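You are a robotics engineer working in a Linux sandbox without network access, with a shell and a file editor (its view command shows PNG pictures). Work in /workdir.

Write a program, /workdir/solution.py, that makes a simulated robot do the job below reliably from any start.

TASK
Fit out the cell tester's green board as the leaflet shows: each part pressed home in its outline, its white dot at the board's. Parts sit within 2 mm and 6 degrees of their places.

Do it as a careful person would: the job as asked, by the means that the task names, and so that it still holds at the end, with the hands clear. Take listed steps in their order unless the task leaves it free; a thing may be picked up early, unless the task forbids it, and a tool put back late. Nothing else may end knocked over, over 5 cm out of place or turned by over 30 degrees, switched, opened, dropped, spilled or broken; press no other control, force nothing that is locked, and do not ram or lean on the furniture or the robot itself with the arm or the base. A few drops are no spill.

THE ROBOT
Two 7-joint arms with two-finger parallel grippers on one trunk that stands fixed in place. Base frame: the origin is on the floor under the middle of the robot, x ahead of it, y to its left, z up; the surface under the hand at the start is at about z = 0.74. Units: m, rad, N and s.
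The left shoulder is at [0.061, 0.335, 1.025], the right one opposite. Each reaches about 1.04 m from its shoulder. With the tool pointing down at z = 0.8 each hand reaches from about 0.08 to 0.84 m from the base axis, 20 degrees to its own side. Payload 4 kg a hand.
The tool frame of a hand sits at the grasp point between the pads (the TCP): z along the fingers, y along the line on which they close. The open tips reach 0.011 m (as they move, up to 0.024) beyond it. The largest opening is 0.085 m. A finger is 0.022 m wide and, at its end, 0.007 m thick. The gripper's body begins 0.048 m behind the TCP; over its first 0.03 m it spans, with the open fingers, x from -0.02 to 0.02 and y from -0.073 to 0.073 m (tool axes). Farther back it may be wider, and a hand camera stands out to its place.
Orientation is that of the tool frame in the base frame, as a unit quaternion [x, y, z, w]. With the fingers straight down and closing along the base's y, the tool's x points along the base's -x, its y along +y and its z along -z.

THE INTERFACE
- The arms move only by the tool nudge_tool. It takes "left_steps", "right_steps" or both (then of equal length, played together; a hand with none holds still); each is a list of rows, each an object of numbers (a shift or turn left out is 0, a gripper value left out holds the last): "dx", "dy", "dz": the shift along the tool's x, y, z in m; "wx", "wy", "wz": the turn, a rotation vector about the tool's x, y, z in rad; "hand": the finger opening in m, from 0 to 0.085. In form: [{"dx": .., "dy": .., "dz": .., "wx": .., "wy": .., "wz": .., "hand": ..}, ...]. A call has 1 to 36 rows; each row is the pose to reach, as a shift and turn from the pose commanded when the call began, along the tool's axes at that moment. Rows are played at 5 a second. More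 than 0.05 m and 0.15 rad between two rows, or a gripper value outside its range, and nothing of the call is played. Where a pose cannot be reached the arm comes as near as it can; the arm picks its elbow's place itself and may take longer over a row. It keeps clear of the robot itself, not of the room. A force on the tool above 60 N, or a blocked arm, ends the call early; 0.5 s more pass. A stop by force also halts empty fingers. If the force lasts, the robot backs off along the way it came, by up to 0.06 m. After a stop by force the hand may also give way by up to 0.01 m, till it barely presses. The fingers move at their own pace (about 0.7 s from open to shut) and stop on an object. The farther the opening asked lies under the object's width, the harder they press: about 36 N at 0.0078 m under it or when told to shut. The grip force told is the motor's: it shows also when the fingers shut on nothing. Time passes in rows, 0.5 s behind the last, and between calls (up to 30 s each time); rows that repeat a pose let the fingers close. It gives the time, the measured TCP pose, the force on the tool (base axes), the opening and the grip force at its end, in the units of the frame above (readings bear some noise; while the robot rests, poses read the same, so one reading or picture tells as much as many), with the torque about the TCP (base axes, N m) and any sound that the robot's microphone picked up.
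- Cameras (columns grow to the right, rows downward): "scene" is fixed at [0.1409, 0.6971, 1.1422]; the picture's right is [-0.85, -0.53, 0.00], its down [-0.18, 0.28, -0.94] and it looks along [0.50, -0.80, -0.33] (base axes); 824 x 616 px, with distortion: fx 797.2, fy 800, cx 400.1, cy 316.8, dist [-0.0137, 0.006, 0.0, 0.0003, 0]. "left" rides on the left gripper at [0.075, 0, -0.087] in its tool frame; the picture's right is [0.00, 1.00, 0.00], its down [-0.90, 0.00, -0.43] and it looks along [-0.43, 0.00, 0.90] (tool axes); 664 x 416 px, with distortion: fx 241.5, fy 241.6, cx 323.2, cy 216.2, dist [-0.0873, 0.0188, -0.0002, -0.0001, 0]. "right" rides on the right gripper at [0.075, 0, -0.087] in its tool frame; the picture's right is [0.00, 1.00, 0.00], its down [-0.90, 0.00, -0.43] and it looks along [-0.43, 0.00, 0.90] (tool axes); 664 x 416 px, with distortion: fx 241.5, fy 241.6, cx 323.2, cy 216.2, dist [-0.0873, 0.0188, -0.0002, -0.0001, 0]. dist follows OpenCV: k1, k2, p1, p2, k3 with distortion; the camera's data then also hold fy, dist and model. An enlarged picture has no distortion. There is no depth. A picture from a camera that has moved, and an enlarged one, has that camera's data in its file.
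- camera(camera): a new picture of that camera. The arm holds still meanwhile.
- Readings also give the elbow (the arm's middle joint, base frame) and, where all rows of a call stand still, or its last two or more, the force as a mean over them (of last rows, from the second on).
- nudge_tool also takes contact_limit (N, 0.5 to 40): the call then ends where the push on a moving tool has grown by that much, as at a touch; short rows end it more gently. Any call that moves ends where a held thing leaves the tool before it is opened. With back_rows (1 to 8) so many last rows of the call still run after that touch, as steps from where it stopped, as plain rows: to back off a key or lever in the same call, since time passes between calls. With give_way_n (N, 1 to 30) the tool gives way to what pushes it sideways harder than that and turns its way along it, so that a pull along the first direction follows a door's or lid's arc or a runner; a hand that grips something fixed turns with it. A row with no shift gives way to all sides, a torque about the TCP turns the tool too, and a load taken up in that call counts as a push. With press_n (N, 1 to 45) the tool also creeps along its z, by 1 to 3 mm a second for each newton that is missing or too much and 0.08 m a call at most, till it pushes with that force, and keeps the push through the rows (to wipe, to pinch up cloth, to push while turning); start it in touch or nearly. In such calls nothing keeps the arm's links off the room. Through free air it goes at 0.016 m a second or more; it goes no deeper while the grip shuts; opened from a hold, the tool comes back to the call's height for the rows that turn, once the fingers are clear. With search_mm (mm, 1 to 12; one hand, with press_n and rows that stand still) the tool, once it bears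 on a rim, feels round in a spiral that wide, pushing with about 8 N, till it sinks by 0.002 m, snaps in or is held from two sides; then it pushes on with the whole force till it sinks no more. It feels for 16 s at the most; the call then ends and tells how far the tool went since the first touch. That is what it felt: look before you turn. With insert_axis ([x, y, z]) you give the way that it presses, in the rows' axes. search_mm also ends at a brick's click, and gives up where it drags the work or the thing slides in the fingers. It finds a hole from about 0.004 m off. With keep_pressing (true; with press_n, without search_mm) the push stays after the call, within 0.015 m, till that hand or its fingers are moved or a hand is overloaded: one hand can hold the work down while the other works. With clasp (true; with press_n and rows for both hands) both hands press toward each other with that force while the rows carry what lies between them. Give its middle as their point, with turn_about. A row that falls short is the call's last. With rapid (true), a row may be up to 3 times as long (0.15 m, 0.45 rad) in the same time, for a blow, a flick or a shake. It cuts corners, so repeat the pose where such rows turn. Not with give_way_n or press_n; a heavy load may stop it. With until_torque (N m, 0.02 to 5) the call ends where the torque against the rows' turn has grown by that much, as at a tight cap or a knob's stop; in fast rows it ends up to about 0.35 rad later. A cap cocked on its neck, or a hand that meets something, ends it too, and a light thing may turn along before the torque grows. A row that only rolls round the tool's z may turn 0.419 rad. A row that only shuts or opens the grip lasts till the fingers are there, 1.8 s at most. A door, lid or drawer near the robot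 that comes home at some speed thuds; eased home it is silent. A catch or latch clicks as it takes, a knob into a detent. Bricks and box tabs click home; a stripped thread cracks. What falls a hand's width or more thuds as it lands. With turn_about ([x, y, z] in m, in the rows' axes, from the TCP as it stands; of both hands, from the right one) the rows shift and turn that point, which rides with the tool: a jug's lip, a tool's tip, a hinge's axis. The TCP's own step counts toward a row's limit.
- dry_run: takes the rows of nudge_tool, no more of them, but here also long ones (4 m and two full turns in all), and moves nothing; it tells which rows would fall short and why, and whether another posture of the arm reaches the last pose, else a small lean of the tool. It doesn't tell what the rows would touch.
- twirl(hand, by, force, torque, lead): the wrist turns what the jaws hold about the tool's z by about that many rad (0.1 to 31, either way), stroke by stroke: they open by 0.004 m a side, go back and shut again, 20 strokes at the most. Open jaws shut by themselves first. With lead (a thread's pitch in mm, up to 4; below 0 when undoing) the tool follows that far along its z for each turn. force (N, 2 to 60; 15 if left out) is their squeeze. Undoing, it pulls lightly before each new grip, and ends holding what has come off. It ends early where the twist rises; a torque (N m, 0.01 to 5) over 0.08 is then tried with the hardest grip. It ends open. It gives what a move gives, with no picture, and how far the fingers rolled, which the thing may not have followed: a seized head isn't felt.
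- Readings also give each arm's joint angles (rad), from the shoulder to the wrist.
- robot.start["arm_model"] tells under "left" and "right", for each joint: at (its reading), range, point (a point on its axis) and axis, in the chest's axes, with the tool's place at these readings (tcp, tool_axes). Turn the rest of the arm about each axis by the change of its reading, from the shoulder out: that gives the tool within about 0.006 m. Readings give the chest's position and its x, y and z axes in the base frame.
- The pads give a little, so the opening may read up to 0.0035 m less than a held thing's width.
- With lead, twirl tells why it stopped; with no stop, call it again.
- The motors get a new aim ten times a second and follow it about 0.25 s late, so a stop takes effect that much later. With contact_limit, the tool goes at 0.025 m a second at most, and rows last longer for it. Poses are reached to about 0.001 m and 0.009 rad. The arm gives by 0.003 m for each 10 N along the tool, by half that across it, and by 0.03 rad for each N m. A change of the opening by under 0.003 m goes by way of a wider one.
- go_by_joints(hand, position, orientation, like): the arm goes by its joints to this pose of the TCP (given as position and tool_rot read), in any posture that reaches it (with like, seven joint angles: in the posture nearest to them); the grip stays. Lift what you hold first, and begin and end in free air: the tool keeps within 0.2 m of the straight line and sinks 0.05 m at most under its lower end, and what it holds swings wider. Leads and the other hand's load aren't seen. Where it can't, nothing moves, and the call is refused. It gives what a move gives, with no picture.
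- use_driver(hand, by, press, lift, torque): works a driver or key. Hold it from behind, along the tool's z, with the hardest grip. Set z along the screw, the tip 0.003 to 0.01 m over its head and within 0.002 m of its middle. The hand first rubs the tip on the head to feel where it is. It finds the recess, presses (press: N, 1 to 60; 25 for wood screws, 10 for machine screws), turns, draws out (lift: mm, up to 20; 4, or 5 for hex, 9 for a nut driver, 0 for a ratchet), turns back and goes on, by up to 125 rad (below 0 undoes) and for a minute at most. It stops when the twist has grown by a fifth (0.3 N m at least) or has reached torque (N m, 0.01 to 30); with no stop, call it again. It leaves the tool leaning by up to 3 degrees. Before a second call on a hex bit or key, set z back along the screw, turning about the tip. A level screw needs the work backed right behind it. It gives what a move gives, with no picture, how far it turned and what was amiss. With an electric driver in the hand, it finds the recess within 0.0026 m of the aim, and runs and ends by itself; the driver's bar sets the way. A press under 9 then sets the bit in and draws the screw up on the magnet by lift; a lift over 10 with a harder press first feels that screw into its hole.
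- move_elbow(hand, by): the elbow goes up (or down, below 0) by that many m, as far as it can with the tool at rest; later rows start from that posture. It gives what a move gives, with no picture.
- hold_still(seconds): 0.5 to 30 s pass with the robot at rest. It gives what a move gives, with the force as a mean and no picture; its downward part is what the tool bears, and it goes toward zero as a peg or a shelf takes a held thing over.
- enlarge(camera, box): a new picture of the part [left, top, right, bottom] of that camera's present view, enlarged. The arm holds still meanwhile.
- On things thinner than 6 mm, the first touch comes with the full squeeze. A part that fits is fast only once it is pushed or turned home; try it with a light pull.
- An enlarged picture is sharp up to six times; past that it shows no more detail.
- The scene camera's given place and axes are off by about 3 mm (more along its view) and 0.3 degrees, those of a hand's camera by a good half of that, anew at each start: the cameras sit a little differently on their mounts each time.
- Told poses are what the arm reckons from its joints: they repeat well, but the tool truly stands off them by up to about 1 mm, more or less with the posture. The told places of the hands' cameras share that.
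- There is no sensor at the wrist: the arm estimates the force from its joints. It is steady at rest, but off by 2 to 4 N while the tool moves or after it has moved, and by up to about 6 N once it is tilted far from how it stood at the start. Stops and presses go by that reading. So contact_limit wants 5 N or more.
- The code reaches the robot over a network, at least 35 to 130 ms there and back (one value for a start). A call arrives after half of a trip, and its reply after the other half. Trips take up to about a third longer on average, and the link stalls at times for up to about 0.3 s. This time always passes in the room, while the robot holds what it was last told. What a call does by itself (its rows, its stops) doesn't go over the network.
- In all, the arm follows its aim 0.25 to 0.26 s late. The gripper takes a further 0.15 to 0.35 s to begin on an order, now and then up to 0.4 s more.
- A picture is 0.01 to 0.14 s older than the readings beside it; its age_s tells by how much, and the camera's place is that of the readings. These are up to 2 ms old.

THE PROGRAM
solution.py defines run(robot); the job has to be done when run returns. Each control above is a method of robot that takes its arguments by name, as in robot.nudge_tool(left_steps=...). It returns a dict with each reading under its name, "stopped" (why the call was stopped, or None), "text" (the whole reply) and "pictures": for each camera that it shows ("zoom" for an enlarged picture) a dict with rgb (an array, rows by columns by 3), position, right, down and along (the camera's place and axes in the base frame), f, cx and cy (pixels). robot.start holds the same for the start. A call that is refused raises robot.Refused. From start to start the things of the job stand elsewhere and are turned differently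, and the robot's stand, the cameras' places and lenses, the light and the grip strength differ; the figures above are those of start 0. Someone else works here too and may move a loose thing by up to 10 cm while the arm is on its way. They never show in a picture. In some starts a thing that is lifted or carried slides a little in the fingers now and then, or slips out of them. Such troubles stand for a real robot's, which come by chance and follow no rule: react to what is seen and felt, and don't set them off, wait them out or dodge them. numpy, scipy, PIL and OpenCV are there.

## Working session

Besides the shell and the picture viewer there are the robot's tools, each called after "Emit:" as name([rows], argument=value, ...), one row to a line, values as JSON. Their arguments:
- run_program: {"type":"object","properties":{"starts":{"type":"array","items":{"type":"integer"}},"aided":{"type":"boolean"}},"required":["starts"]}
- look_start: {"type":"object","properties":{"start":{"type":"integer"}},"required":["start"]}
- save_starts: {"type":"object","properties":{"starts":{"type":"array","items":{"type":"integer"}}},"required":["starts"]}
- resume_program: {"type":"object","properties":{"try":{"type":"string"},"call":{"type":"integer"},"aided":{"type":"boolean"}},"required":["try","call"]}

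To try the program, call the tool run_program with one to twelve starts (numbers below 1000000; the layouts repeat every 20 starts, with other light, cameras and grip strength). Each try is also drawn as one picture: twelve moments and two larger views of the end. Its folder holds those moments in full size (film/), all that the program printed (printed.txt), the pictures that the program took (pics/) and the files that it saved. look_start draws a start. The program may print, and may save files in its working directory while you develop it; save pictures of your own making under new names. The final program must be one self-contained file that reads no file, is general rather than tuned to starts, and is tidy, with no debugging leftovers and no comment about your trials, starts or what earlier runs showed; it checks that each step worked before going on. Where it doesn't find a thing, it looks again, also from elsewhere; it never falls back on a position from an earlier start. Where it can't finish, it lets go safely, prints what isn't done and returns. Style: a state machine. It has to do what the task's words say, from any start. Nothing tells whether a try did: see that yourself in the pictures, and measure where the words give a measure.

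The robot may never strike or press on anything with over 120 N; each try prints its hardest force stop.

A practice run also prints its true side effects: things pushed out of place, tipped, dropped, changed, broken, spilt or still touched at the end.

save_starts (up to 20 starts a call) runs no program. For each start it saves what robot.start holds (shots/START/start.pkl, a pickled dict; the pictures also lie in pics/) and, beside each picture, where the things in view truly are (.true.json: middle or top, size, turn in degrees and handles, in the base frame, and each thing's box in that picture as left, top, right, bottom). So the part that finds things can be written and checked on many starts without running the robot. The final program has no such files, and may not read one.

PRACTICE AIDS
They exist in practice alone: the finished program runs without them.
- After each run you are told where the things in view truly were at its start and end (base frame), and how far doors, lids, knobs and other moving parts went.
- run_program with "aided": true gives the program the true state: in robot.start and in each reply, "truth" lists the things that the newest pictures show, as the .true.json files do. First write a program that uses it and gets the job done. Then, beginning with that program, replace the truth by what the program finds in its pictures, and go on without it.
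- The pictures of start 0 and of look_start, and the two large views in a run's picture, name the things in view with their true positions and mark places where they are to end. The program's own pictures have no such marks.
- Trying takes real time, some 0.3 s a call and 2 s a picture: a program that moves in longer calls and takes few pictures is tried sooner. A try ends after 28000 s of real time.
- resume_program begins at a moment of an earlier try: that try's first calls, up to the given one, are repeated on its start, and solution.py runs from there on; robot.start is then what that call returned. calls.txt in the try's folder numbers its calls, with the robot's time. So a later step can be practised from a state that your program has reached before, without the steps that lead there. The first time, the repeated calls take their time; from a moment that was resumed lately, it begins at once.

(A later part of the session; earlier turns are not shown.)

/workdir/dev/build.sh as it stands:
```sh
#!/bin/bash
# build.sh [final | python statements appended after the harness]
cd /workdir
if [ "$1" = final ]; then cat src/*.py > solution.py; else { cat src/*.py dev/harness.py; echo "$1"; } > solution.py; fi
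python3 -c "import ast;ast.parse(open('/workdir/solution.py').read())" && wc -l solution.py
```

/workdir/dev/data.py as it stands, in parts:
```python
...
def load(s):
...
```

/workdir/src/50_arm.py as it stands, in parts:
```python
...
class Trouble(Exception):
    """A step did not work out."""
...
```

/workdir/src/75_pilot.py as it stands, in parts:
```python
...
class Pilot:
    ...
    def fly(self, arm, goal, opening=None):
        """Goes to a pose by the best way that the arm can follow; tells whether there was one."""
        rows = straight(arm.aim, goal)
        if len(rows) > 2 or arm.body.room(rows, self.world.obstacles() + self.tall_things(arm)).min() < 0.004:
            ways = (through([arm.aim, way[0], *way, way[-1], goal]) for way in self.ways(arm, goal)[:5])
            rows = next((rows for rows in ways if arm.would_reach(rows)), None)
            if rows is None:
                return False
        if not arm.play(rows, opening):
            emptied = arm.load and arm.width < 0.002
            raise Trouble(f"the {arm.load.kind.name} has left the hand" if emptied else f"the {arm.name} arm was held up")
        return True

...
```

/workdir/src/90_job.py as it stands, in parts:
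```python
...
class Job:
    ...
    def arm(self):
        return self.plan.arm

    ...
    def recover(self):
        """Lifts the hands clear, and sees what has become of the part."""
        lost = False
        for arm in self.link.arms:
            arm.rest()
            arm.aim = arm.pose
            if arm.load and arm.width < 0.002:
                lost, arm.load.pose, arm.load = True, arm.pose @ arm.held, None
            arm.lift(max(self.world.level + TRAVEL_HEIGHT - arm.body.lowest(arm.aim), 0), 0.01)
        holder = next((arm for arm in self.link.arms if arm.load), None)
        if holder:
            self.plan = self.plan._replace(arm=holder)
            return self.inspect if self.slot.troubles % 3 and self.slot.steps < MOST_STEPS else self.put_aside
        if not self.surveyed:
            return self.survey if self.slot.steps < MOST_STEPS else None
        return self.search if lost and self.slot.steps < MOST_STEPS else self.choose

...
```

```bash
cd /workdir && python3 - <<'E'
p='src/75_pilot.py'
s=open(p).read()
a='''            emptied = arm.load and arm.width < 0.002
            raise Trouble(f"the {arm.load.kind.name} has left the hand" if emptied else f"the {arm.name} arm was held up")
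'''
b='''            if arm.load and arm.width < 0.002:
                raise Trouble(f"the {arm.load.kind.name} has left the hand")
            raise Trouble(f"the {arm.name} arm was held up")
'''
assert a in s
open(p,'w').write(s.replace(a,b))
E
awk 'length>120{print FILENAME": "FNR}' src/*.py; dev/build.sh final; cat src/00_head.py src/90_job.py
```

```text
2833 solution.py
"""Fits out the cell tester's green board."""

import collections
import contextlib
import functools
import itertools
import math

import cv2
import numpy as np
from scipy import sparse
from scipy.spatial.transform import Rotation

# ---------------------------------------------------------------- the job

BENCH_LEVEL = 0.74
HOVER = 0.004
FEEL, TOUCH, FEED, PRESS = 6.0, 9.0, 14.0, 24.0
MOST_RISE, MOST_TILT = 2 * MM, 4 * DEG
MOST_STEPS = 70


def widest_spare(grasp, pose, obstacles):
    """How much wider than the part the hand may open round it."""
    obstacles = obstacles.near(pose[:3, 3], 0.15)
    wanted = min(grasp.room(pose, obstacles)[0] - 0.3 * MM, 2 * MM)
    spares = 0.014, ROOMY, 0.009, 0.007, TIGHT
    return next(spare for spare in spares if grasp.room(pose, obstacles, spare)[0] > wanted)


class Job:
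    """The state machine. Each state does one step, checks it, and gives the state that comes next."""

    def __init__(self, robot):
        self.link = Link(robot)
        board = rough_board([plain_view(robot.start["pictures"]["scene"])], BENCH_LEVEL + BOARD_HEIGHT)
        if board is None:
            board = frame(turn(-EZ * math.pi / 2), (*np.mean(WORKSPACE, 1), BENCH_LEVEL + BOARD_HEIGHT))
        self.world = World(board)
        self.world.leaflet = find_leaflet([], board, BENCH_LEVEL)
        self.pilot = Pilot(self.link, self.world)
        self.scout = Scout(self.link, self.world, self.pilot)
        self.slot, self.plan = self.world.slots[0], NO_PLAN
        self.part = self.place = self.seat = self.uphill = None
        self.surveyed = self.checked = False
        self.snaps = 0

    @property
    def arm(self):
        return self.plan.arm

    @property
    def snapped(self):
        """Tells whether a snap has been heard since the pressing began."""
        return self.link.snaps > self.snaps

    def run(self):
        state = self.survey
        while state:
            self.slot.steps += 1
            try:
                if self.slot.steps == MOST_STEPS:
                    raise Trouble(f"the {self.slot.kind.name} takes too many tries")
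                state = state()
            except (Trouble, self.link.robot.Refused) as trouble:
                print("Trouble:", trouble)
                self.slot.troubles += 1
                state = self.recover if self.slot.steps < MOST_STEPS + 8 else None
        undone = [slot.kind.name for slot in self.world.slots if not slot.done]
        print("Not fitted: " + ", ".join(undone) if undone else "All parts are fitted.")

    # ---- states that find things

    def survey(self):
        """Finds the board, the trays and the parts."""
        views = self.scout.survey(0.03 * (self.slot.troubles % 3))
        if not views:
            self.slot.steps += 15
            raise Trouble("the green board was not found")
        board = self.scout.visit_board(self.world.board[:3, 3], 0.17, 0.06)[2]
        self.world.raise_level(board[2, 3] - self.world.board[2, 3])
        card = KINDS["card"]
        self.world.parts = [Part(card, holder) for holder in self.world.holders(card)]
        self.scout.find_parts(views, KINDS.values())
        self.surveyed = True
        return self.choose

    def choose(self):
        """Takes up the leaflet's next place, and a part for it."""
        slot = next((slot for slot in self.world.slots if not slot.done and slot.steps < MOST_STEPS), None)
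        if slot is None:
            return self.finish if self.checked else self.check
        self.slot = slot
        if slot.part:
            return self.verify
        parts = self.world.loose(slot.kind)
        if not parts:
            return self.search

        def turn_order(part):
            return part.troubles // 2 - self.world.over_board(part.middle) - part.middle[1] - (part is self.part)

        self.part = min(parts, key=turn_order)
        return self.approach

    def search(self):
        """Looks for a part that is not where it was."""
        kind, known = self.slot.kind, list(self.world.parts)
        lost = self.part if self.part and self.part.kind is kind and self.part not in known else None
        point = (lost.middle if lost else self.world.board[:3, 3]) * (1, 1, 0)
        point[2] = self.world.floor(point) + 0.012
        self.part = None
        self.scout.search(kind, point, self.slot.begun)
        if not self.world.loose(kind):
            self.slot.steps += 20
            raise Trouble(f"no {kind.name} was found")
        self.part = next((part for part in self.world.parts if part not in known), None)
        return self.choose

    def approach(self):
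        """Brings a hand before the part, and sees that it lies as the plan has it."""
        part = self.part
        for haste in (0.7, 0.7, 2.0, 4.0):
            if not (part.sure or part.kind.round):
                self.scout.find_dot(part)
            planned = part.pose
            self.plan = Planner(self.world, self.link, part, self.slot, planned[2, :3] + 0.05 * EX).from_table(haste)
            if isinstance(self.plan.way, Shove):
                return self.shove
            if not self.arm:
                self.world.parts.remove(part)
                self.slot.steps += 5
                return self.search
            grasp = self.plan.grasp
            room = grasp.room(planned, self.world.obstacles(part))[0]
            self.slot.tried.append((self.arm, planned @ grasp.poses[0]))
            self.pilot.travel(self.arm, back(planned @ grasp.poses[0], STANDOFF), grasp.widths[0] + 0.014)
            if not self.scout.confirm(self.arm, part):
                self.world.parts.remove(part)
                return self.search
            self.slot.tried.pop()
            shift, angle = gap(planned, part.pose)
            roomy = grasp.room(part.pose, self.world.obstacles(part))[0] > min(room, MM) - (0.4 + 0.3 * haste) * MM
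            if (part.sure or part.kind.round) and shift < 0.008 and angle < 0.15 and roomy:
                return self.pick
        raise Trouble(f"the {part.kind.name} is seen differently each time")

    # ---- states that move a part

    def shove(self):
        """Slides a part away from what it lies against, so that the fingers find room round it."""
        arm, (start, stroke) = self.arm, self.plan.way
        self.slot.shoves += 1
        self.slot.tried.append((arm, start))
        self.pilot.travel(arm, shifted(start, STANDOFF * EZ), 0.03)
        planned = self.part.pose
        if self.scout.confirm(arm, self.part) and gap(planned, self.part.pose)[0] < 0.006:
            start = shifted(start, (self.part.pose - planned)[:3, 3] * (1, 1, 0))
            arm.go(shifted(start, 0.02 * EZ), 0.0)
            arm.settle(shifted(start, 0.02 * EZ), 0.7 * MM)
            skimming = hand_boxes(0.0).lowest(start) < self.world.floor(apply(start, tip_reach(0.0) * EZ)) + 2 * SKIM
            free = arm.go(start, step=0.002, contact_limit=FEEL) and arm.settle(start, 0.7 * MM, contact_limit=FEEL)
            if free and skimming:
                arm.lift(-0.004, 0.7 * MM, contact_limit=FEEL)
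            if skimming or not free:
                arm.rest()
                arm.go(shifted(arm.pose, (1.0 if skimming else 1.5) * MM * EZ))
            arm.go(shifted(arm.aim, stroke), step=0.003, contact_limit=FEEL)
            arm.go(shifted(arm.aim, STANDOFF * EZ - 0.005 * unit(stroke)), step=0.01)
        self.world.parts.remove(self.part)
        return self.search

    def take(self, arm, grasp, pose, spare, feel=False):
        """Closes a hand on a part that has this pose, if need be with the tips down on the floor beside it."""
        tool, width = pose @ grasp.poses[0], grasp.widths[0]
        arm.go(back(tool, 0.03), width + spare)
        arm.settle(back(tool, 0.03), 0.7 * MM)
        free = arm.go(tool, step=0.005, contact_limit=TOUCH) and arm.settle(tool, 0.7 * MM, contact_limit=TOUCH)
        if gap(arm.pose, tool)[0] < 0.003:
            if feel and not (free and arm.lift(-0.004, 0.7 * MM, contact_limit=FEEL)):
                arm.lift(tip_reach(width) - tip_reach(width + spare))
            arm.grip(0.0)
            if -0.004 < arm.width - width < 0.002 and arm.width > 0.001:
                aside = (inverse(arm.pose) @ tool)[:3, 3] * (1, 0, 1)
                arm.held = arm.taken = frame(None, aside) @ inverse(grasp.poses[0])
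                arm.load = self.part
                self.part.sure = self.part.kind.name != "buzzer"
                return
            arm.grip(width + spare)
        arm.go(back(tool, STANDOFF))
        self.slot.tried.append((arm, tool))
        self.part.troubles += 1
        raise Trouble(f"the {self.part.kind.name} was not gripped")

    def pick(self):
        """Takes the part from where it lies."""
        arm, part, grasp = self.arm, self.part, self.plan.grasp
        obstacles = self.world.obstacles(part)
        floored = grasp.room(shifted(part.pose, -2.5 * MM * EZ), obstacles, boxes=slice(0, 2))[0] < 0
        self.take(arm, grasp, part.pose, widest_spare(grasp, part.pose, obstacles), floored and grasp.holding[0] > 0.5)
        self.world.parts.remove(part)
        self.slot.begun = True
        slide = self.world.way_out(part, arm.shape.at(arm.pose))
        if slide.any():
            arm.go(shifted(arm.aim, slide + MM * EZ), step=0.003, contact_limit=TOUCH)
        up = part.pose[:3, 2] if part.kind.name == "card" and part.pose[2, 2] > 0.9 else EZ
        if not (arm.go(shifted(arm.aim, 0.012 * up), step=0.004) and arm.lift(0.04)):
            raise Trouble(f"the {part.kind.name} did not come up")
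        return self.inspect

    def measure_hold(self, arm):
        """Sees how the part sits in a hand. Gives the picture, and tells whether the part has slid."""
        arm.rest()
        kind, tool = self.part.kind, arm.pose
        prior, before = tool @ arm.taken, arm.held
        middle = apply(prior, kind.middle)
        view = arm.look(middle, kind.radius + 0.005)
        if arm.width < 0.001:
            raise Trouble(f"the {kind.name} has left the hand")
        if kind.name == "knob":
            prior = right_way_round(kind, prior, view)
        y, sight = tool[:3, 1], unit(middle - view.eye)
        axes = axes_along(sight, y)
        firm = stiffness((0.0005, 0.002, 0.0003), (0.008, 0.02, 0.02), axes)
        loose = stiffness((0.0005, 0.003, 0.002), (0.15, 0.02, 0.02), axes)

        def tried(hold, slides, tilts):
            starts = [shifted(turned(prior, tilt * y, middle), slide * MM * axes[:, 1])
                      for slide in slides for tilt in tilts]
            fits = [fit(kind.shape, start, [view], CLOSING_IN, hold, about=middle) for start in starts]
            return likeliest(kind, fits, view)

        best, slid = tried(firm, (-1.5, 0, 1.5), (0,)), tried(loose, (-3, 0, 3), (-0.15, 0, 0.15))
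        if slid.edges < GOOD_EDGES - 0.1:
            slid = tried(loose, range(-9, 10, 3), np.arange(-0.75, 0.8, 0.15))
        strayed = np.linalg.norm(apply(best.pose, kind.middle) - middle) > 0.002
        if strayed or slid.edges > best.edges + 0.06 and slid.evidence > best.evidence:
            best = slid
        if best.edges < FAIR_EDGES:
            raise Trouble(f"the {kind.name} is not seen in the hand")
        pose = kind.twin(best.pose, tool @ before, 0) if kind.round else right_way_round(kind, best.pose, view)
        arm.held = inverse(tool) @ pose
        shift, angle = gap(arm.held, before)
        if best is slid or angle > 0.15:
            arm.taken = arm.held
        return view, shift > 0.0025 or angle > 0.1

    def inspect(self):
        """Decides where the part goes next, from how it sits in the hand."""
        arm = self.arm
        self.measure_hold(arm)
        plan = Planner(self.world, self.link, self.part, self.slot, arm.held[1, :3]).from_hand(arm)
        if not plan.arm:
            return self.put_aside
        self.plan = plan
        ways = {Seating: self.align if self.part.sure else self.show, Handover: self.hand_over, Resting: self.set_down}
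        return ways[type(plan.way)]

    def show(self):
        """Lets the other hand's camera see the pins of a part that has no other sign of its turn."""
        self.scout.find_pins(self.arm)
        return self.inspect

    def hand_over(self):
        """Passes the part to the other hand."""
        giver, taker, kind = self.arm, self.link.other(self.arm), self.part.kind
        grasp = self.plan.way.grasp
        self.pilot.travel(giver, self.plan.way.pose @ inverse(giver.held))
        if self.measure_hold(giver)[1]:
            return self.inspect
        self.slot.passes += 1
        pose = giver.pose @ giver.held
        self.pilot.travel(taker, back(pose @ grasp.poses[0], STANDOFF), grasp.widths[0] + ROOMY, alone=False)
        taker.go(back(pose @ grasp.poses[0], 0.03))
        best = located(kind, pose, taker.look(apply(pose, kind.middle), kind.radius + 0.008))
        self.take(taker, grasp, best.pose if best.edges > FAIR_EDGES else pose, ROOMY)
        giver.load = None
        giver.grip(self.plan.grasp.widths[0] + TIGHT)
        giver.go(back(giver.aim, STANDOFF + 0.02), step=0.02)
        self.plan = self.plan._replace(arm=taker, grasp=grasp)
        return self.inspect

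    def let_go(self, arm, pose):
        """Opens a hand round a part that has this pose, and lifts it clear."""
        part, grasp = arm.load, present_grasp(arm.load.kind, arm.held)
        arm.grip(grasp.widths[0] + widest_spare(grasp, pose, self.world.obstacles()))
        arm.load, part.pose, part.clarity = None, pose, 0.0
        self.world.parts.append(part)
        arm.lift(0.025, 0.008)

    def set_down(self):
        """Lays the part on the table, to take it anew."""
        arm, pose = self.arm, self.plan.way.pose
        self.slot.rests += 1
        self.pilot.travel(arm, shifted(pose, 0.02 * EZ) @ inverse(arm.held))
        if arm.lift(-0.014, 0.004, contact_limit=FEEL):
            arm.lift(-0.011, 0.001, contact_limit=FEEL)
        if arm.width < 0.001:
            raise Trouble(f"the {self.part.kind.name} has left the hand")
        self.let_go(arm, pose)
        return self.choose

    def put_aside(self):
        """Lays the part on the table as it hangs in the hand."""
        arm, kind = self.arm, self.part.kind
        tool = arm.aim if arm.aim[2, 2] < -0.8 else frame(tool_axes(lean_and_yaw(arm.aim[:3, :3])[1]))
        pose = tool @ arm.held
        pose = shifted(pose, self.world.free_spot() - apply(pose, kind.middle))
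        pose = shifted(pose, (self.world.level - arm.body.lowest(pose @ inverse(arm.held))) * EZ)
        self.plan = self.plan._replace(way=Resting(pose))
        return self.set_down

    # ---- states that seat a part

    def align(self):
        """Holds the part just over its socket, judging both in the same pictures."""
        arm, slot = self.arm, self.slot
        above = frame(None, (slot.lead_in + HOVER) * EZ)
        self.seat = self.plan.way.seat
        self.place = inverse(self.world.board) @ self.seat
        self.pilot.travel(arm, shifted(self.seat @ above, 0.003 * EZ) @ inverse(arm.held))
        for _ in range(4):
            view, slid = self.measure_hold(arm)
            if slid:
                return self.inspect
            self.seat = self.scout.board_seen(arm, [view, arm.look(self.seat[:3, 3], 0.06)]) @ self.place
            shift, angle = gap(arm.pose @ arm.held, self.seat @ above)
            arm.settle(shifted(self.seat @ above, slot.bias) @ inverse(arm.held), np.array([0.4, 0.4, 1.5]) * MM)
            if shift < 0.004 and angle < 0.03:
                return self.enter
        raise Trouble(f"the {slot.kind.name} does not come to rest over its socket")

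    def short_of_home(self):
        return (self.arm.pose @ self.arm.held - self.seat)[2, 3]

    def bear_down(self, arm, way, force):
        """Presses down in small steps, by so far at most, till the part snaps home or the force is reached."""
        floor = arm.pose[2, 3] - way
        for _ in range(28):
            if self.snapped or arm.pose[2, 3] < floor or arm.force[2] > force or not arm.lift(-MM):
                break
        arm.rest()

    def enter(self):
        """Feeds the pins into the socket; where they meet its rim, the hand feels round for the opening."""
        arm, slot = self.arm, self.slot
        self.snaps, rim, place = self.link.snaps, slot.lead_in - 2 * MM, arm.pose[:2, 3]
        arm.lift(3 * MM - self.short_of_home(), 0.002, contact_limit=FEEL)
        self.bear_down(arm, self.short_of_home() - rim + 1.5 * MM, FEED)
        if not self.snapped and self.short_of_home() > rim:
            arm.go(shifted(arm.pose, 0.5 * MM * EZ))
            arm.play([arm.aim] * 3, press_n=10.0, search_mm=3.0, insert_axis=arm.downward)
        astray = self.short_of_home() > rim or np.linalg.norm(arm.pose[:2, 3] - place) > 0.0045 or arm.width < 0.001
        if astray and not self.snapped:
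            self.part.sure = self.part.kind.name != "buzzer"
            raise Trouble(f"the {slot.kind.name} does not enter its socket")
        return self.press

    def press(self):
        """Presses the part home and lets go."""
        arm, slot = self.arm, self.slot
        self.bear_down(arm, self.short_of_home() + 0.003, PRESS)
        aside = (arm.pose @ arm.held - self.seat)[:3, 3] * (1, 1, 0) - slot.bias
        if not self.snapped and np.linalg.norm(aside) > 1.6 * MM:
            slot.bias = 0.5 * slot.bias - 0.9 * MM * unit(aside)
            raise Trouble(f"the {slot.kind.name} has slid off its socket")
        arm.go(shifted(arm.pose, -0.5 * MM * EZ))
        self.part.seated, slot.part = True, self.part
        slot.snapped, slot.firm, slot.pushes = self.snapped, False, 0
        self.let_go(arm, self.world.board @ self.place)
        return self.verify

    def verify(self):
        """Looks whether the part is home. It must not stand askew, and two of three signs must be there:
        it looks low, it snapped, it bore a push."""
        slot, part = self.slot, self.slot.part
        arm, views, board = self.scout.visit_board(part.middle, 0.17, part.kind.radius + 0.005, 0.06)
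        self.seat = board @ inverse(self.world.board) @ part.pose
        stand = self.scout.in_slot(slot, views[0], board)
        self.world.raise_level(0.4 * (self.seat - part.pose)[2, 3])
        seen = stand is not None
        low = seen and stand[2, 3] < MOST_RISE
        askew = seen and stand[2, 2] < math.cos(MOST_TILT + DEG * bool(slot.pushes))
        self.uphill = unit(stand[2, :3] * (1, 1, 0)) if askew and low else np.zeros(3)
        if sum(map(bool, (low, slot.snapped, slot.firm))) >= 2 and not askew:
            slot.done = True
            return self.choose
        if slot.pushes < (4 if seen else slot.snapped):
            self.plan = self.plan._replace(arm=arm)
            return self.push
        self.world.parts.remove(part)
        self.part, part.seated, slot.part = part, False, None
        return self.search

    def push(self):
        """Presses on the part's top with shut fingers. Of a part that stands askew, the higher side is pushed level."""
        arm, slot, kind = self.arm, self.slot, self.slot.kind
        slot.pushes += 1
        top = apply(self.seat, kind.flat + 0.6 * self.uphill * kind.corners.max(0))
        axes = np.array([tool_axes(yaw * DEG, lean) for yaw in range(0, 360, 30) for lean in SLIGHT_LEANS])
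        tools = np.array([back(frame(rotation, top), tip_reach(0.0)) for rotation in axes])
        cost = arm_costs(arm, tools) + 20 * (1 + axes[:, 2, 2]) + 0.1 * angles_between(axes, arm.aim[:3, :3])
        cost += room_cost(2.5 * MM - hand_boxes(0.0).room(tools, self.world.obstacles(slot.part)))
        if not np.isfinite(cost).any():
            raise Trouble(f"there is no way to press on the {kind.name}")
        tool, depth = tools[cost.argmin()], 0 if self.uphill.any() else 0.004
        self.pilot.travel(arm, shifted(tool, 0.014 * EZ), 0.0)
        arm.settle(shifted(tool, 0.014 * EZ), 0.7 * MM)
        self.snaps = self.link.snaps
        arm.lift(-0.013, 0.002, contact_limit=FEEL)
        self.bear_down(arm, arm.pose[2, 3] - tool[2, 3] + depth, PRESS)
        slot.snapped, slot.firm = slot.snapped or self.snapped, arm.force[2] > FEED
        arm.go(shifted(arm.pose, 0.03 * EZ), step=0.008)
        return self.verify

    # ---- states for troubles and for the end

    def recover(self):
        """Lifts the hands clear, and sees what has become of the part."""
        lost = False
        for arm in self.link.arms:
            arm.rest()
            arm.aim = arm.pose
            if arm.load and arm.width < 0.002:
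                lost, arm.load.pose, arm.load = True, arm.pose @ arm.held, None
            arm.lift(max(self.world.level + TRAVEL_HEIGHT - arm.body.lowest(arm.aim), 0), 0.01)
        holder = next((arm for arm in self.link.arms if arm.load), None)
        if holder:
            self.plan = self.plan._replace(arm=holder)
            return self.inspect if self.slot.troubles % 3 and self.slot.steps < MOST_STEPS else self.put_aside
        if not self.surveyed:
            return self.survey if self.slot.steps < MOST_STEPS else None
        return self.search if lost and self.slot.steps < MOST_STEPS else self.choose

    def check(self):
        """Looks over the whole board once more; a part that is not seen home gets another turn."""
        world = self.world
        arm, _, board = self.scout.visit_board(world.board[:3, 3], 0.24, 0.09)
        for slot in world.slots:
            if slot.done:
                stand = self.scout.in_slot(slot, arm.look(slot.part.middle, slot.kind.radius + 0.005), board)
                slot.done = stand is not None and stand[2, 3] < MOST_RISE and stand[2, 2] > math.cos(MOST_TILT)
                slot.firm, slot.pushes = False, 0
        self.checked = True
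        return self.choose

    def finish(self):
        for arm in self.link.arms:
            self.pilot.park(arm)


def run(robot):
    Job(robot).run()
```

```bash
cd /workdir && cat dev/harness.py
```

```text
# ================= dev harness =================
import pickle as _pk, time as _tm, traceback as _tb
_F=open('log.txt','w',buffering=1); _V=[]; _S={'job':None,'t':0,'n':0,'state':''}
def _log(*a): print(f"{_S['t']:6.1f} #{_S['n']}",*a,file=_F)
def _f(v,k=1,d=1): return '['+' '.join(f'{x*k:.{d}f}' for x in np.ravel(v))+']'
def _rel(P): return _f(P[:3,3],1e3)+_f(turn_vector(P[:3,:3]),1/DEG)
_call=Link.call
def _lcall(self,c,**k):
    if _S['t']>_LIMIT: raise KeyboardInterrupt('time')
    r=_call(self,c,**k); _S['t']=r.get('t',_S['t']); _S['n']+=1
    if r.get('truth'): _S['truth']=r['truth']
    if c not in('enlarge','hold_still'):
        ex=[l for l in r['text'].split('\n') if l and not l.startswith(('left_','right_','chest','t:','left joints','right joints'))]
        opt={a:b for a,b in k.items() if not a.endswith('_steps') and a!='insert_axis'}
        a=[x for x in self.arms if x.name+'_steps' in k or k.get('hand')==x.name][0]
        if opt or ex or r.get('stopped') or _S['state'] in('enter','push'):
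            _log('   ',c[:5],a.name[0],opt,'pos',_f(a.pose[:3,3],1e3),'F',_f(a.force),'w',f'{a.width*1e3:.1f}',('TOUCH' if 'as much as was asked' in r['stopped'] else r['stopped']) if r.get('stopped') else '',' | '.join(l for l in ex if not l.startswith('stopped'))[:300])
        pass
    for a in self.arms:
        if a.reading('joint angles')[1]<0.15 and c=='nudge_tool' and a.name+'_steps' in k: _log('    upright',a.name,a.reading('joint angles'),_f(a.pose[:3,3],1e3))
        if c=='nudge_tool' and a.reading('elbow')[2]<1.0: _log('    low elbow',a.name,a.reading('elbow'))
    return r
Link.call=_lcall
_would=Arm.would_reach
def _w(self,poses):
    r=_would(self,poses); _S['n']+=1
    if not r:
        st=math.ceil(len(poses)/34); _S['n']+=1
        try: _log('    ',len(poses),self.link.robot.dry_run(**{f"{self.name}_steps": self.rows(poses[::-1][::st][::-1])})['text'][:400].replace('\n',' | '))
        except Exception as e: _log('    refused',e)
    if not r: _log('    dry-run short',self.name,_f(poses[-1][:3,3],1e3),_f(self.posture(poses[-1]),1,2),self.reading('joint angles'))
    return r
Arm.would_reach=_w
_look=Arm.look
def _lk(self,point,radius):
    v=_look(self,point,radius); v.n=len(_V)
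    _V.append(dict(pose=v.pose,f=v.f,centre=v.centre,jpg=cv2.imencode('.jpg',v.rgb[...,::-1],[1,97,cv2.IMWRITE_JPEG_SAMPLING_FACTOR,cv2.IMWRITE_JPEG_SAMPLING_FACTOR_444])[1],cover=(v.cover.poses,v.cover.halves),gain=v.gain,arm=self.name,tool=self.pose,width=self.width,state=_S['state'],t=_S['t'],call=_S['n'],point=point,items=[],truth=_S.get('truth')))
    _S['view']=v
    return v
Arm.look=_lk
def _item(view,name,pose): _V[view.n]['items'].append((name,pose))
def _wrap(cls,name,after):
    fn=getattr(cls,name)
    @functools.wraps(fn)
    def w(self,*a,**k):
        t=_tm.process_time(); r=fn(self,*a,**k); after(self,r,_tm.process_time()-t,*a,**k); return r
    setattr(cls,name,w)
def _tilt(P): return f'tilt {math.degrees(math.acos(np.clip(P[2,2],-1,1))):.0f}'
def _a_sight(self,r,dt,kind,view,point,part=None):
    b=r; _item(view,kind.name,b.pose); _log(f'    v{view.n} sight {kind.name} ev {b.evidence:.0f} e {b.edges:.2f} c {b.colour:.2f} at',_f(apply(b.pose,kind.middle),1e3),_tilt(b.pose),f'{dt:.1f}s')
_wrap(Scout,'sighting',_a_sight)
_wrap(Scout,'confirm',lambda s,r,dt,arm,part:_log('    now',r,_f(part.middle,1e3),_tilt(part.pose),f'{part.clarity:.2f}'))
_rt=Scout.refit_trays
def _r(self,view,point):
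    old=[p for _,p in self.world.trays]; _rt(self,view,point)
    for o,(t,p) in zip(old,self.world.trays):
        _item(view,TRAYS.index(t),p)
        if o is not p: _log(f'    v{view.n} tray',_f(apply(p@inverse(o),point)-point,1e3),f'{gap(o,p)[1]/DEG:.1f}','>',_f(p[:2,3],1e3))
Scout.refit_trays=_r
def _a_board(self,r,dt,arm,views):
    if r is None: return _log(f'    v{views[-1].n} board NONE')
    old=_S.get('board',r); _S['board']=r
    for v in views: _item(v,'board',r)
    _log(f'    v{views[-1].n} board',_rel(inverse(old)@r),f'{edge_share(BOARD,r,views,self.world.part_boxes()+arm.body.at(arm.pose)[len(arm.shape):]):.2f}')
_wrap(Scout,'follow_board',_a_board)
_wrap(World,'way_out',lambda s,r,dt,*a:r.any() and _log('    way out',_f(r,1e3)))
def _a_turn(self,r,dt,part): _item(_S['view'],part.kind.name,part.pose); _log(f'    v{_S["view"].n} turn',_f(part.pose[:3,0],1,2))
_wrap(Scout,'find_dot',_a_turn)
_pb=pin_bearing
def pin_bearing(kind,pose,view):
    r=_pb(kind,pose,view); _item(view,kind.name,pose if r is None else r); _V[view.n]['prior']=pose
    _log(f'    v{view.n} pins','NONE' if r is None else _rel(inverse(pose)@r)+' e %.2f'%judge(kind,r,view)[1]); return r
_wrap(Scout,'survey',lambda s,r,dt,*a:_log('    board',_rel(s.world.board),'trays',len(s.world.trays),'cal',[a.calibrated for a in s.link.arms],f'{dt:.0f}s'))
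_mh=Job.measure_hold
def _m(self,arm):
    old=arm.held
    try: v,sl=_mh(self,arm)
    except Trouble: _item(_S['view'],self.part.kind.name,arm.pose@old); _log(f'    v{_S["view"].n} hold failed'); raise
    P=arm.pose@arm.held; _item(v,self.part.kind.name,P); m=self.part.kind.middle
    _log(f'    v{v.n} hold d',_f(apply(arm.held,m)-apply(old,m),1e3),_f(turn_vector(arm.held[:3,:3]@old[:3,:3].T),1/DEG),'e %.2f c %.2f'%judge(self.part.kind,P,v)[1:],'SLID' if sl else '','free' if arm.taken is arm.held else ''); return v,sl
Job.measure_hold=_m
def _gd(g):
    T=g.poses[0]; ax='x' if abs(T[0,1])>0.9 else 'y' if abs(T[1,1])>0.9 else 'r'
    return f'{ax}{np.degrees(np.arccos(np.clip(-T[2,2],-1,1))):.0f}@'+_f(apply(T,(0,0,tip_reach(g.widths[0]))),1e3,0)
def _a_plan(self,p,dt,*a,**k):
    _log('    plan',f'{p.arm.name[0]} {type(p.way).__name__} {p.cost:.1f} {_gd(p.grasp)}'+(' > '+_gd(p.way.grasp) if isinstance(p.way,Handover) else '') if p.grasp else f'{p.arm.name[0]} Shove {p.cost:.1f} push@'+_f(p.way.stroke,1e3,0) if p.arm else 'none',f'{dt:.1f}s')
_wrap(Planner,'from_table',_a_plan); _wrap(Planner,'from_hand',_a_plan)
def _state(name):
    fn=getattr(Job,name)
    @functools.wraps(fn)
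    def w(self):
        _S['state']=name; _S['job']=self
        if name!='choose': _log(name.upper(),self.slot.kind.name+str(self.world.slots.index(self.slot)) if self.slot else '')
        try: r=fn(self)
        except Exception as e: _log('!!!',type(e).__name__,e); raise
        if name=='survey' and _ONLY:
            for k,s in enumerate(self.world.slots): s.steps=0 if k in _ONLY else MOST_STEPS+1
        if name=='choose' and self.slot and self.world.slots.index(self.slot)>=_STOP: return self.finish
        return r
    setattr(Job,name,w)
for _n in ('survey','choose','approach','pick','inspect','hand_over','set_down','align','press','verify','recover','put_aside','finish','push','check','search','shove','enter','show'):
    if hasattr(Job,_n): _state(_n)
_lg=Job.let_go
def _l(self,arm,pose):
    _log('    release at',_rel(inverse(pose)@arm.pose@arm.held),'F',_f(arm.force)); _lg(self,arm,pose)
Job.let_go=_l
_STOP=99; _ONLY=None; _LIMIT=2300
_run=run
def run(robot):
    try: _run(robot)
    except (Exception,KeyboardInterrupt): _log(_tb.format_exc()); print('CRASH',_tb.format_exc()[-300:])
    _pk.dump(_V,open('views.pkl','wb'))
    import resource; _log('rss',resource.getrusage(0).ru_maxrss//1000,'cpu',round(_tm.process_time()))
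    j=_S['job']; print('done',sum(s.done for s in j.world.slots),'t',_S['t'])

_st=Arm.settle
def _s(self,pose,tolerance,**o):
    n=_S['n']; e0=(self.pose[:3,3]-pose[:3,3]); r=_st(self,pose,tolerance,**o)
    if np.min(tolerance)<0.001: _log('    settle',_f(e0,1e3),'->',_f(self.pose[:3,3]-pose[:3,3],1e3),f'{gap(self.pose,pose)[1]/DEG:.1f}deg',_S['n']-n,'calls')
    return r
Arm.settle=_s

def _a_slot(self,r,dt,slot,view,board):
    seat=board@inverse(self.world.board)@slot.part.pose; P=seat if r is None else seat@r; _item(view,slot.kind.name,P)
    _log(f'    v{view.n} seen',slot.kind.name,'NONE' if r is None else f'{r[2,3]*1e3:.1f} '+_tilt(r))
_wrap(Scout,'in_slot',_a_slot)
_bd=Job.bear_down
def _b(self,arm,way,force):
    prof=[]; lift=arm.lift; z=lambda P:(P@arm.held-self.seat)[2,3]*1e3 if arm.load else (apply(P,tip_reach(0)*EZ)-apply(self.seat,self.slot.kind.flat))[2]*1e3
    x0=arm.pose[:2,3].copy()
    def l(*a,**k):
        n=self.link.snaps; r=lift(*a,**k); prof.append(f'{z(arm.pose):.1f}/{arm.force[2]:.0f}'+'*'*(self.link.snaps-n)); return r
    prof.append(f'{z(arm.pose):.1f}/{arm.force[2]:.0f}'); arm.lift=l
    try: r=_bd(self,arm,way,force)
    finally: del arm.lift
    if len(prof)>1: _log('    profile',' '.join(prof),'xy',_f(arm.pose[:2,3]-x0,1e3),'F',_f(arm.force,1,0)); return r
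Job.bear_down=_b

_DROP=0.0; _DROPK=(); _BACK=0.05; _DROPPED=set(); _al=Job.align
@functools.wraps(_al)
def _a(self):
    k=self.world.slots.index(self.slot); arm=self.arm
    rng=np.random.default_rng(int(self.link.robot.start['pictures']['scene']['rgb'].sum())+k)
    if k not in _DROPPED and rng.random()<(1 if k in _DROPK else _DROP):
        _DROPPED.add(k)
        self.pilot.travel(arm,shifted(self.plan.way.seat,np.array([-_BACK*rng.random(),rng.uniform(-0.03,0.03),0.055]))@inverse(arm.held))
        arm.grip(arm.width+0.01); arm.grip(0.0); _log('!!! Trouble DROPPED')
        raise Trouble('dropped '+self.slot.kind.name)
    return _al(self)
Job.align=_a

def _assume(ks):
    Scout.find_parts=lambda *a,**k:None
    sv=Job.survey
    def w(self):
        r=sv(self); W=self.world; W.parts=[]
        for k,s in enumerate(W.slots):
            if k in ks:
                s.part=Part(s.kind,W.seats(s)[0]); s.part.seated=s.done=s.snapped=True; W.parts.append(s.part); s.steps=0
            else: s.steps=MOST_STEPS+1
        return r
    Job.survey=w

def _resumed():
    ini=Job.__init__
    def w(self,robot):
        pics={c:robot.camera(camera=c)['pictures'][c] for c in('scene','left','right')}
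        robot.start.update(pictures=pics,arm_model={'left': {'at': [0.00942, 0.29583, -0.59079, 1.45316, 0.16616, 1.4399, 2.53928], 'range': [[-3.05433, 3.05433], [-2.19911, 2.19911], [-3.05433, 3.05433], [0.03491, 2.53073], [-3.05433, 3.05433], [-2.04204, 2.04204], [-3.05433, 3.05433]], 'point': [[0.06, 0.33, -0.1284], [0.0601, 0.3354, 0.0], [0.1215, 0.3412, 0.2012], [0.1793, 0.3353, 0.4035], [0.3464, 0.2132, 0.3778], [0.4329, 0.1536, 0.3642], [0.4333, 0.1534, 0.1968]], 'axis': [[0.0, 0.0, -1.0], [0.0094, 1.0, 0.0], [0.2916, -0.0028, 0.9565], [0.5406, 0.8254, -0.1624], [0.8179, -0.5609, -0.1282], [0.5658, 0.8246, 0.0017], [0.0029, 0.0, -1.0]], 'slides': [False, False, False, False, False, False, False], 'tcp': [0.4337, 0.1535, 0.0547], 'tool_axes': [[-1.0, -0.001, -0.0029], [-0.001, 1.0, 0.0], [0.0029, 0.0, -1.0]]}, 'right': {'at': [-0.1501, 0.5695, -0.79308, 1.43606, 0.4098, 1.30446, 2.47086], 'range': [[-3.05433, 3.05433], [-2.19911, 2.19911], [-3.05433, 3.05433], [0.03491, 2.53073], [-3.05433, 3.05433], [-2.04204, 2.04204], [-3.05433, 3.05433]], 'point': [[0.06, -0.33, -0.1284], [0.0592, -0.3353, 0.0], [0.1704, -0.3586, 0.1772], [0.2794, -0.3705, 0.3568], [0.4339, -0.2405, 0.3047], [0.5139, -0.1769, 0.277], [0.5141, -0.1766, 0.1095]], 'axis': [[0.0, 0.0, 1.0], [0.1495, 0.9888, 0.0], [-0.5331, 0.0806, -0.8422], [-0.4885, 0.7835, 0.3842], [-0.7562, -0.5998, 0.2617], [-0.6215, 0.7834, -0.0005], [-0.0015, -0.0006, 1.0]], 'slides': [False, False, False, False, False, False, False], 'tcp': [0.5143, -0.1765, -0.0325], 'tool_axes': [[-1.0, 0.0001, -0.0015], [0.0001, 1.0, 0.0006], [0.0015, 0.0006, -1.0]]}}); ini(self,robot)
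    Job.__init__=w
```

```bash
cd /workdir && cp -r src /tmp/src_031 && dev/build.sh "_LIMIT=3300"
```

```text
3005 solution.py
```

Emit:
run_program(starts=[308,309,312,313,315,316], aided=true)

```text
start 308: the program ran to its end; ended at 1386 s after 1079 calls; force stops 0; side effects: none; picture: runs/031_start308/film.png
truly, at the start (base frame, m): processor module middle [0.591, 0.209, 0.753], turned -139.0 degrees; relay middle [0.778, 0.221, 0.751], turned 94.0 degrees; charger card middle [0.684, 0.234, 0.763], turned -87.0 degrees; charger card middle [0.618, 0.368, 0.763], turned -87.0 degrees; terminal plug middle [0.602, 0.323, 0.752], turned -76.0 degrees; fuse middle [0.658, 0.45, 0.743], turned -160.0 degrees; buzzer middle [0.531, 0.145, 0.748], turned -140.0 degrees; display module middle [0.455, -0.085, 0.746], turned 26.0 degrees; radio module middle [0.617, -0.328, 0.752], turned 147.0 degrees; relay middle [0.595, -0.117, 0.748], turned 178.0 degrees; charger card middle [0.623, -0.191, 0.763], turned -87.0 degrees; charger card middle [0.627, -0.265, 0.763], turned -87.0 degrees; terminal plug middle [0.529, -0.04, 0.746], turned 165.0 degrees; knurled knob middle [0.521, -0.139, 0.749], turned -150.0 degrees; first module board middle [0.622, 0.302, 0.747], turned -87.0 degrees; green main board middle [0.65, 0.03, 0.759], turned -90.0 degrees
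truly, at the end (base frame, m): processor module middle [0.644, 0.092, 0.77], turned -90.0 degrees; relay middle [0.694, -0.029, 0.775], turned -90.0 degrees; charger card middle [0.696, 0.082, 0.778], turned -90.0 degrees; charger card middle [0.696, 0.12, 0.778], turned -90.0 degrees; terminal plug middle [0.596, 0.119, 0.774], turned -90.0 degrees; fuse middle [0.596, 0.035, 0.773], turned -90.0 degrees; buzzer middle [0.596, -0.01, 0.772], turned -90.0 degrees; display module middle [0.644, -0.035, 0.77], turned -90.0 degrees; radio module middle [0.644, 0.03, 0.77], turned -90.0 degrees; relay middle [0.694, -0.064, 0.775], turned -90.0 degrees; charger card middle [0.696, 0.045, 0.779], turned 90.0 degrees; charger card middle [0.696, 0.006, 0.778], turned 90.0 degrees; terminal plug middle [0.596, 0.078, 0.774], turned -90.0 degrees; knurled knob middle [0.596, -0.054, 0.778], turned 112.0 degrees; black lead middle [0.727, -0.532, 0.742]; green lead middle [0.728, -0.632, 0.742]
All parts are fitted.
done 14 t 1386.4

start 309: the program ran to its end; ended at 1467 s after 1129 calls; force stops 0; side effects: none; picture: runs/031_start309/film.png
truly, at the start (base frame, m): processor module middle [0.703, 0.259, 0.747], turned -120.0 degrees; relay middle [0.468, 0.251, 0.757], turned 179.0 degrees; charger card middle [0.613, 0.224, 0.763], turned -92.0 degrees; charger card middle [0.561, 0.364, 0.763], turned -92.0 degrees; terminal plug middle [0.44, 0.307, 0.746], turned 115.0 degrees; fuse middle [0.465, 0.198, 0.748], turned -123.0 degrees; buzzer middle [0.641, 0.455, 0.748], turned 53.0 degrees; display module middle [0.424, -0.132, 0.746], turned -9.0 degrees; radio module middle [0.599, -0.367, 0.746], turned 85.0 degrees; relay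 middle [0.536, -0.339, 0.757], turned 91.0 degrees; charger card middle [0.56, -0.174, 0.763], turned -90.0 degrees; charger card middle [0.56, -0.248, 0.763], turned -90.0 degrees; terminal plug middle [0.694, -0.229, 0.746], turned 129.0 degrees; knurled knob middle [0.453, -0.007, 0.748], turned 39.0 degrees; first module board middle [0.558, 0.298, 0.747], turned -92.0 degrees; green main board middle [0.6, 0.03, 0.759], turned -90.0 degrees
truly, at the end (base frame, m): processor module middle [0.594, 0.092, 0.77], turned -90.0 degrees; relay middle [0.644, -0.03, 0.775], turned -90.0 degrees; charger card middle [0.646, 0.082, 0.778], turned -91.0 degrees; charger card middle [0.646, 0.121, 0.779], turned -90.0 degrees; terminal plug middle [0.546, 0.118, 0.774], turned -90.0 degrees; fuse middle [0.546, 0.034, 0.774], turned 90.0 degrees; buzzer middle [0.546, -0.01, 0.772], turned -90.0 degrees; display module middle [0.594, -0.036, 0.771], turned -90.0 degrees; radio module middle [0.594, 0.03, 0.771], turned -90.0 degrees; relay middle [0.644, -0.064, 0.775], turned -90.0 degrees; charger card middle [0.646, 0.044, 0.778], turned 90.0 degrees; charger card middle [0.646, 0.006, 0.778], turned 90.0 degrees; terminal plug middle [0.546, 0.078, 0.774], turned -90.0 degrees; knurled knob middle [0.546, -0.054, 0.778], turned -117.0 degrees; black lead middle [0.677, -0.532, 0.742]; green lead middle [0.678, -0.632, 0.742]
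Trouble: the display did not come up
Trouble: the fuse was not gripped
All parts are fitted.
done 14 t 1467.0

start 312: the program ran to its end; ended at 1180 s after 986 calls; force stops 0; side effects: none; picture: runs/031_start312/film.png
truly, at the start (base frame, m): processor module middle [0.546, 0.307, 0.749], turned -151.0 degrees; relay middle [0.415, 0.059, 0.751], turned -1.0 degrees; charger card middle [0.62, 0.116, 0.763], turned -89.0 degrees; charger card middle [0.561, 0.254, 0.763], turned -89.0 degrees; terminal plug middle [0.437, 0.213, 0.746], turned 82.0 degrees; fuse middle [0.48, -0.1, 0.743], turned -59.0 degrees; buzzer middle [0.606, 0.329, 0.748], turned -160.0 degrees; display module middle [0.466, -0.163, 0.746], turned -14.0 degrees; radio module middle [0.73, -0.031, 0.746], turned 98.0 degrees; relay middle [0.548, -0.436, 0.757], turned -66.0 degrees; charger card middle [0.537, -0.303, 0.763], turned -90.0 degrees; charger card middle [0.537, -0.377, 0.763], turned -90.0 degrees; terminal plug middle [0.387, -0.207, 0.746], turned 91.0 degrees; knurled knob middle [0.705, -0.275, 0.748], turned -4.0 degrees; green main board middle [0.6, -0.07, 0.759], turned -90.0 degrees; second module board middle [0.537, -0.369, 0.747], turned -90.0 degrees
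truly, at the end (base frame, m): processor module middle [0.594, -0.008, 0.77], turned -90.0 degrees; relay middle [0.644, -0.129, 0.775], turned -90.0 degrees; charger card middle [0.646, -0.018, 0.778], turned 90.0 degrees; charger card middle [0.646, 0.02, 0.778], turned -90.0 degrees; terminal plug middle [0.546, 0.018, 0.774], turned -90.0 degrees; fuse middle [0.546, -0.065, 0.774], turned 91.0 degrees; buzzer middle [0.546, -0.11, 0.772], turned -90.0 degrees; display module middle [0.594, -0.136, 0.77], turned -90.0 degrees; radio module middle [0.594, -0.07, 0.77], turned -90.0 degrees; relay middle [0.644, -0.163, 0.775], turned -90.0 degrees; charger card middle [0.646, -0.056, 0.779], turned 90.0 degrees; charger card middle [0.646, -0.093, 0.778], turned -90.0 degrees; terminal plug middle [0.546, -0.022, 0.774], turned -90.0 degrees; knurled knob middle [0.546, -0.154, 0.778], turned 16.0 degrees; second module board middle [0.537, -0.369, 0.747], turned -90.0 degrees; yellow lead middle [0.677, -0.532, 0.742]
All parts are fitted.
done 14 t 1180.0

start 313: the program ran to its end; ended at 1170 s after 916 calls; force stops 0; side effects: none; picture: runs/031_start313/film.png
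truly, at the start (base frame, m): processor module middle [0.697, 0.323, 0.747], turned -59.0 degrees; relay middle [0.474, 0.286, 0.757], turned 4.0 degrees; charger card middle [0.618, 0.128, 0.763], turned -90.0 degrees; charger card middle [0.56, 0.266, 0.763], turned -90.0 degrees; terminal plug middle [0.482, -0.062, 0.746], turned 33.0 degrees; fuse middle [0.581, 0.317, 0.749], turned 161.0 degrees; buzzer middle [0.471, -0.138, 0.748], turned -138.0 degrees; display module middle [0.476, -0.357, 0.752], turned 180.0 degrees; radio module middle [0.414, -0.256, 0.746], turned 46.0 degrees; relay middle [0.685, -0.283, 0.751], turned 157.0 degrees; charger card middle [0.555, -0.257, 0.763], turned -90.0 degrees; charger card middle [0.555, -0.331, 0.763], turned -90.0 degrees; terminal plug middle [0.656, -0.481, 0.746], turned -109.0 degrees; knurled knob middle [0.465, -0.098, 0.748], turned 130.0 degrees; second module board middle [0.555, -0.323, 0.747], turned -90.0 degrees; first module board middle [0.56, 0.2, 0.747], turned -90.0 degrees
truly, at the end (base frame, m): processor module middle [0.594, -0.008, 0.77], turned -90.0 degrees; relay middle [0.644, -0.13, 0.776], turned -90.0 degrees; charger card middle [0.646, -0.018, 0.779], turned 89.0 degrees; charger card middle [0.646, 0.02, 0.779], turned -90.0 degrees; terminal plug middle [0.546, 0.019, 0.774], turned -90.0 degrees; fuse middle [0.546, -0.065, 0.774], turned 90.0 degrees; buzzer middle [0.546, -0.11, 0.772], turned 90.0 degrees; display module middle [0.594, -0.136, 0.771], turned -90.0 degrees; radio module middle [0.594, -0.069, 0.77], turned -90.0 degrees; relay middle [0.644, -0.164, 0.775], turned -90.0 degrees; charger card middle [0.646, -0.055, 0.778], turned 90.0 degrees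; charger card middle [0.646, -0.093, 0.778], turned -90.0 degrees; terminal plug middle [0.546, -0.022, 0.774], turned -90.0 degrees; knurled knob middle [0.546, -0.154, 0.778], turned -69.0 degrees; yellow lead middle [0.677, -0.532, 0.742]; black lead middle [0.677, -0.632, 0.742]
All parts are fitted.
done 14 t 1169.5

start 315: the program ran to its end; ended at 1405 s after 1118 calls; force stops 0; side effects: none; picture: runs/031_start315/film.png
truly, at the start (base frame, m): processor module middle [0.423, 0.061, 0.747], turned 106.0 degrees; relay middle [0.586, 0.306, 0.757], turned -36.0 degrees; charger card middle [0.618, 0.128, 0.763], turned -90.0 degrees; charger card middle [0.56, 0.266, 0.763], turned -90.0 degrees; terminal plug middle [0.709, 0.139, 0.746], turned 157.0 degrees; fuse middle [0.547, 0.182, 0.748], turned -91.0 degrees; buzzer middle [0.581, 0.217, 0.754], turned 70.0 degrees; display module middle [0.614, -0.238, 0.752], turned -105.0 degrees; radio module middle [0.7, -0.259, 0.746], turned 5.0 degrees; relay middle [0.554, -0.479, 0.751], turned -71.0 degrees; charger card middle [0.56, -0.274, 0.763], turned -90.0 degrees; charger card middle [0.56, -0.348, 0.763], turned -90.0 degrees; terminal plug middle [0.455, -0.101, 0.746], turned 157.0 degrees; knurled knob middle [0.441, -0.362, 0.748], turned 43.0 degrees; second module board middle [0.56, -0.34, 0.747], turned -90.0 degrees; first module board middle [0.56, 0.2, 0.747], turned -90.0 degrees
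truly, at the end (base frame, m): processor module middle [0.592, -0.008, 0.77], turned -92.0 degrees; relay middle [0.639, -0.131, 0.775], turned -92.0 degrees; charger card middle [0.644, -0.02, 0.778], turned 89.0 degrees; charger card middle [0.645, 0.018, 0.778], turned -91.0 degrees; terminal plug middle [0.545, 0.019, 0.774], turned -92.0 degrees; fuse middle [0.543, -0.064, 0.773], turned 88.0 degrees; buzzer middle [0.542, -0.109, 0.772], turned -91.0 degrees; display module middle [0.589, -0.136, 0.77], turned -91.0 degrees; radio module middle [0.591, -0.07, 0.77], turned -91.0 degrees; relay middle [0.638, -0.165, 0.776], turned -91.0 degrees; charger card middle [0.643, -0.058, 0.778], turned -91.0 degrees; charger card middle [0.642, -0.095, 0.779], turned -91.0 degrees; terminal plug middle [0.544, -0.021, 0.774], turned -91.0 degrees; knurled knob middle [0.541, -0.153, 0.778], turned 178.0 degrees; yellow lead middle [0.677, -0.532, 0.742]; second module board middle [0.56, -0.34, 0.747], turned -90.0 degrees
Trouble: the card has left the hand
Trouble: the card has left the hand
Trouble: the relay has slid off its socket
All parts are fitted.
done 14 t 1404.6

start 316: the program ran to its end; ended at 1303 s after 1020 calls; force stops 0; side effects: none; picture: runs/031_start316/film.png
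truly, at the start (base frame, m): processor module middle [0.481, 0.167, 0.747], turned 83.0 degrees; relay middle [0.501, 0.019, 0.751], turned -63.0 degrees; charger card middle [0.678, 0.104, 0.763], turned -90.0 degrees; charger card middle [0.619, 0.241, 0.763], turned -90.0 degrees; terminal plug middle [0.489, -0.048, 0.746], turned -178.0 degrees; fuse middle [0.567, 0.113, 0.753], turned -19.0 degrees; buzzer middle [0.617, 0.329, 0.748], turned -80.0 degrees; display module middle [0.749, -0.259, 0.746], turned -33.0 degrees; radio module middle [0.442, -0.09, 0.746], turned 8.0 degrees; relay middle [0.46, -0.234, 0.751], turned 68.0 degrees; charger card middle [0.61, -0.274, 0.763], turned -90.0 degrees; charger card middle [0.61, -0.348, 0.763], turned -90.0 degrees; terminal plug middle [0.637, -0.264, 0.752], turned -11.0 degrees; knurled knob middle [0.528, -0.372, 0.754], turned 103.0 degrees; first module board middle [0.619, 0.175, 0.747], turned -90.0 degrees; green main board middle [0.65, -0.07, 0.759], turned -90.0 degrees
truly, at the end (base frame, m): processor module middle [0.644, -0.008, 0.77], turned -90.0 degrees; relay middle [0.694, -0.13, 0.775], turned -90.0 degrees; charger card middle [0.696, -0.018, 0.778], turned -90.0 degrees; charger card middle [0.696, 0.02, 0.778], turned -92.0 degrees; terminal plug middle [0.596, 0.019, 0.774], turned -91.0 degrees; fuse middle [0.596, -0.066, 0.773], turned -90.0 degrees; buzzer middle [0.596, -0.11, 0.772], turned -90.0 degrees; display module middle [0.644, -0.136, 0.77], turned -90.0 degrees; radio module middle [0.644, -0.07, 0.77], turned -90.0 degrees; relay middle [0.694, -0.164, 0.775], turned -91.0 degrees; charger card middle [0.696, -0.056, 0.778], turned 91.0 degrees; charger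 card middle [0.696, -0.094, 0.779], turned -90.0 degrees; terminal plug middle [0.596, -0.022, 0.774], turned -90.0 degrees; second module board middle [0.61, -0.34, 0.747], turned -90.0 degrees; yellow lead middle [0.727, -0.532, 0.742]
All parts are fitted.
done 14 t 1302.6
```

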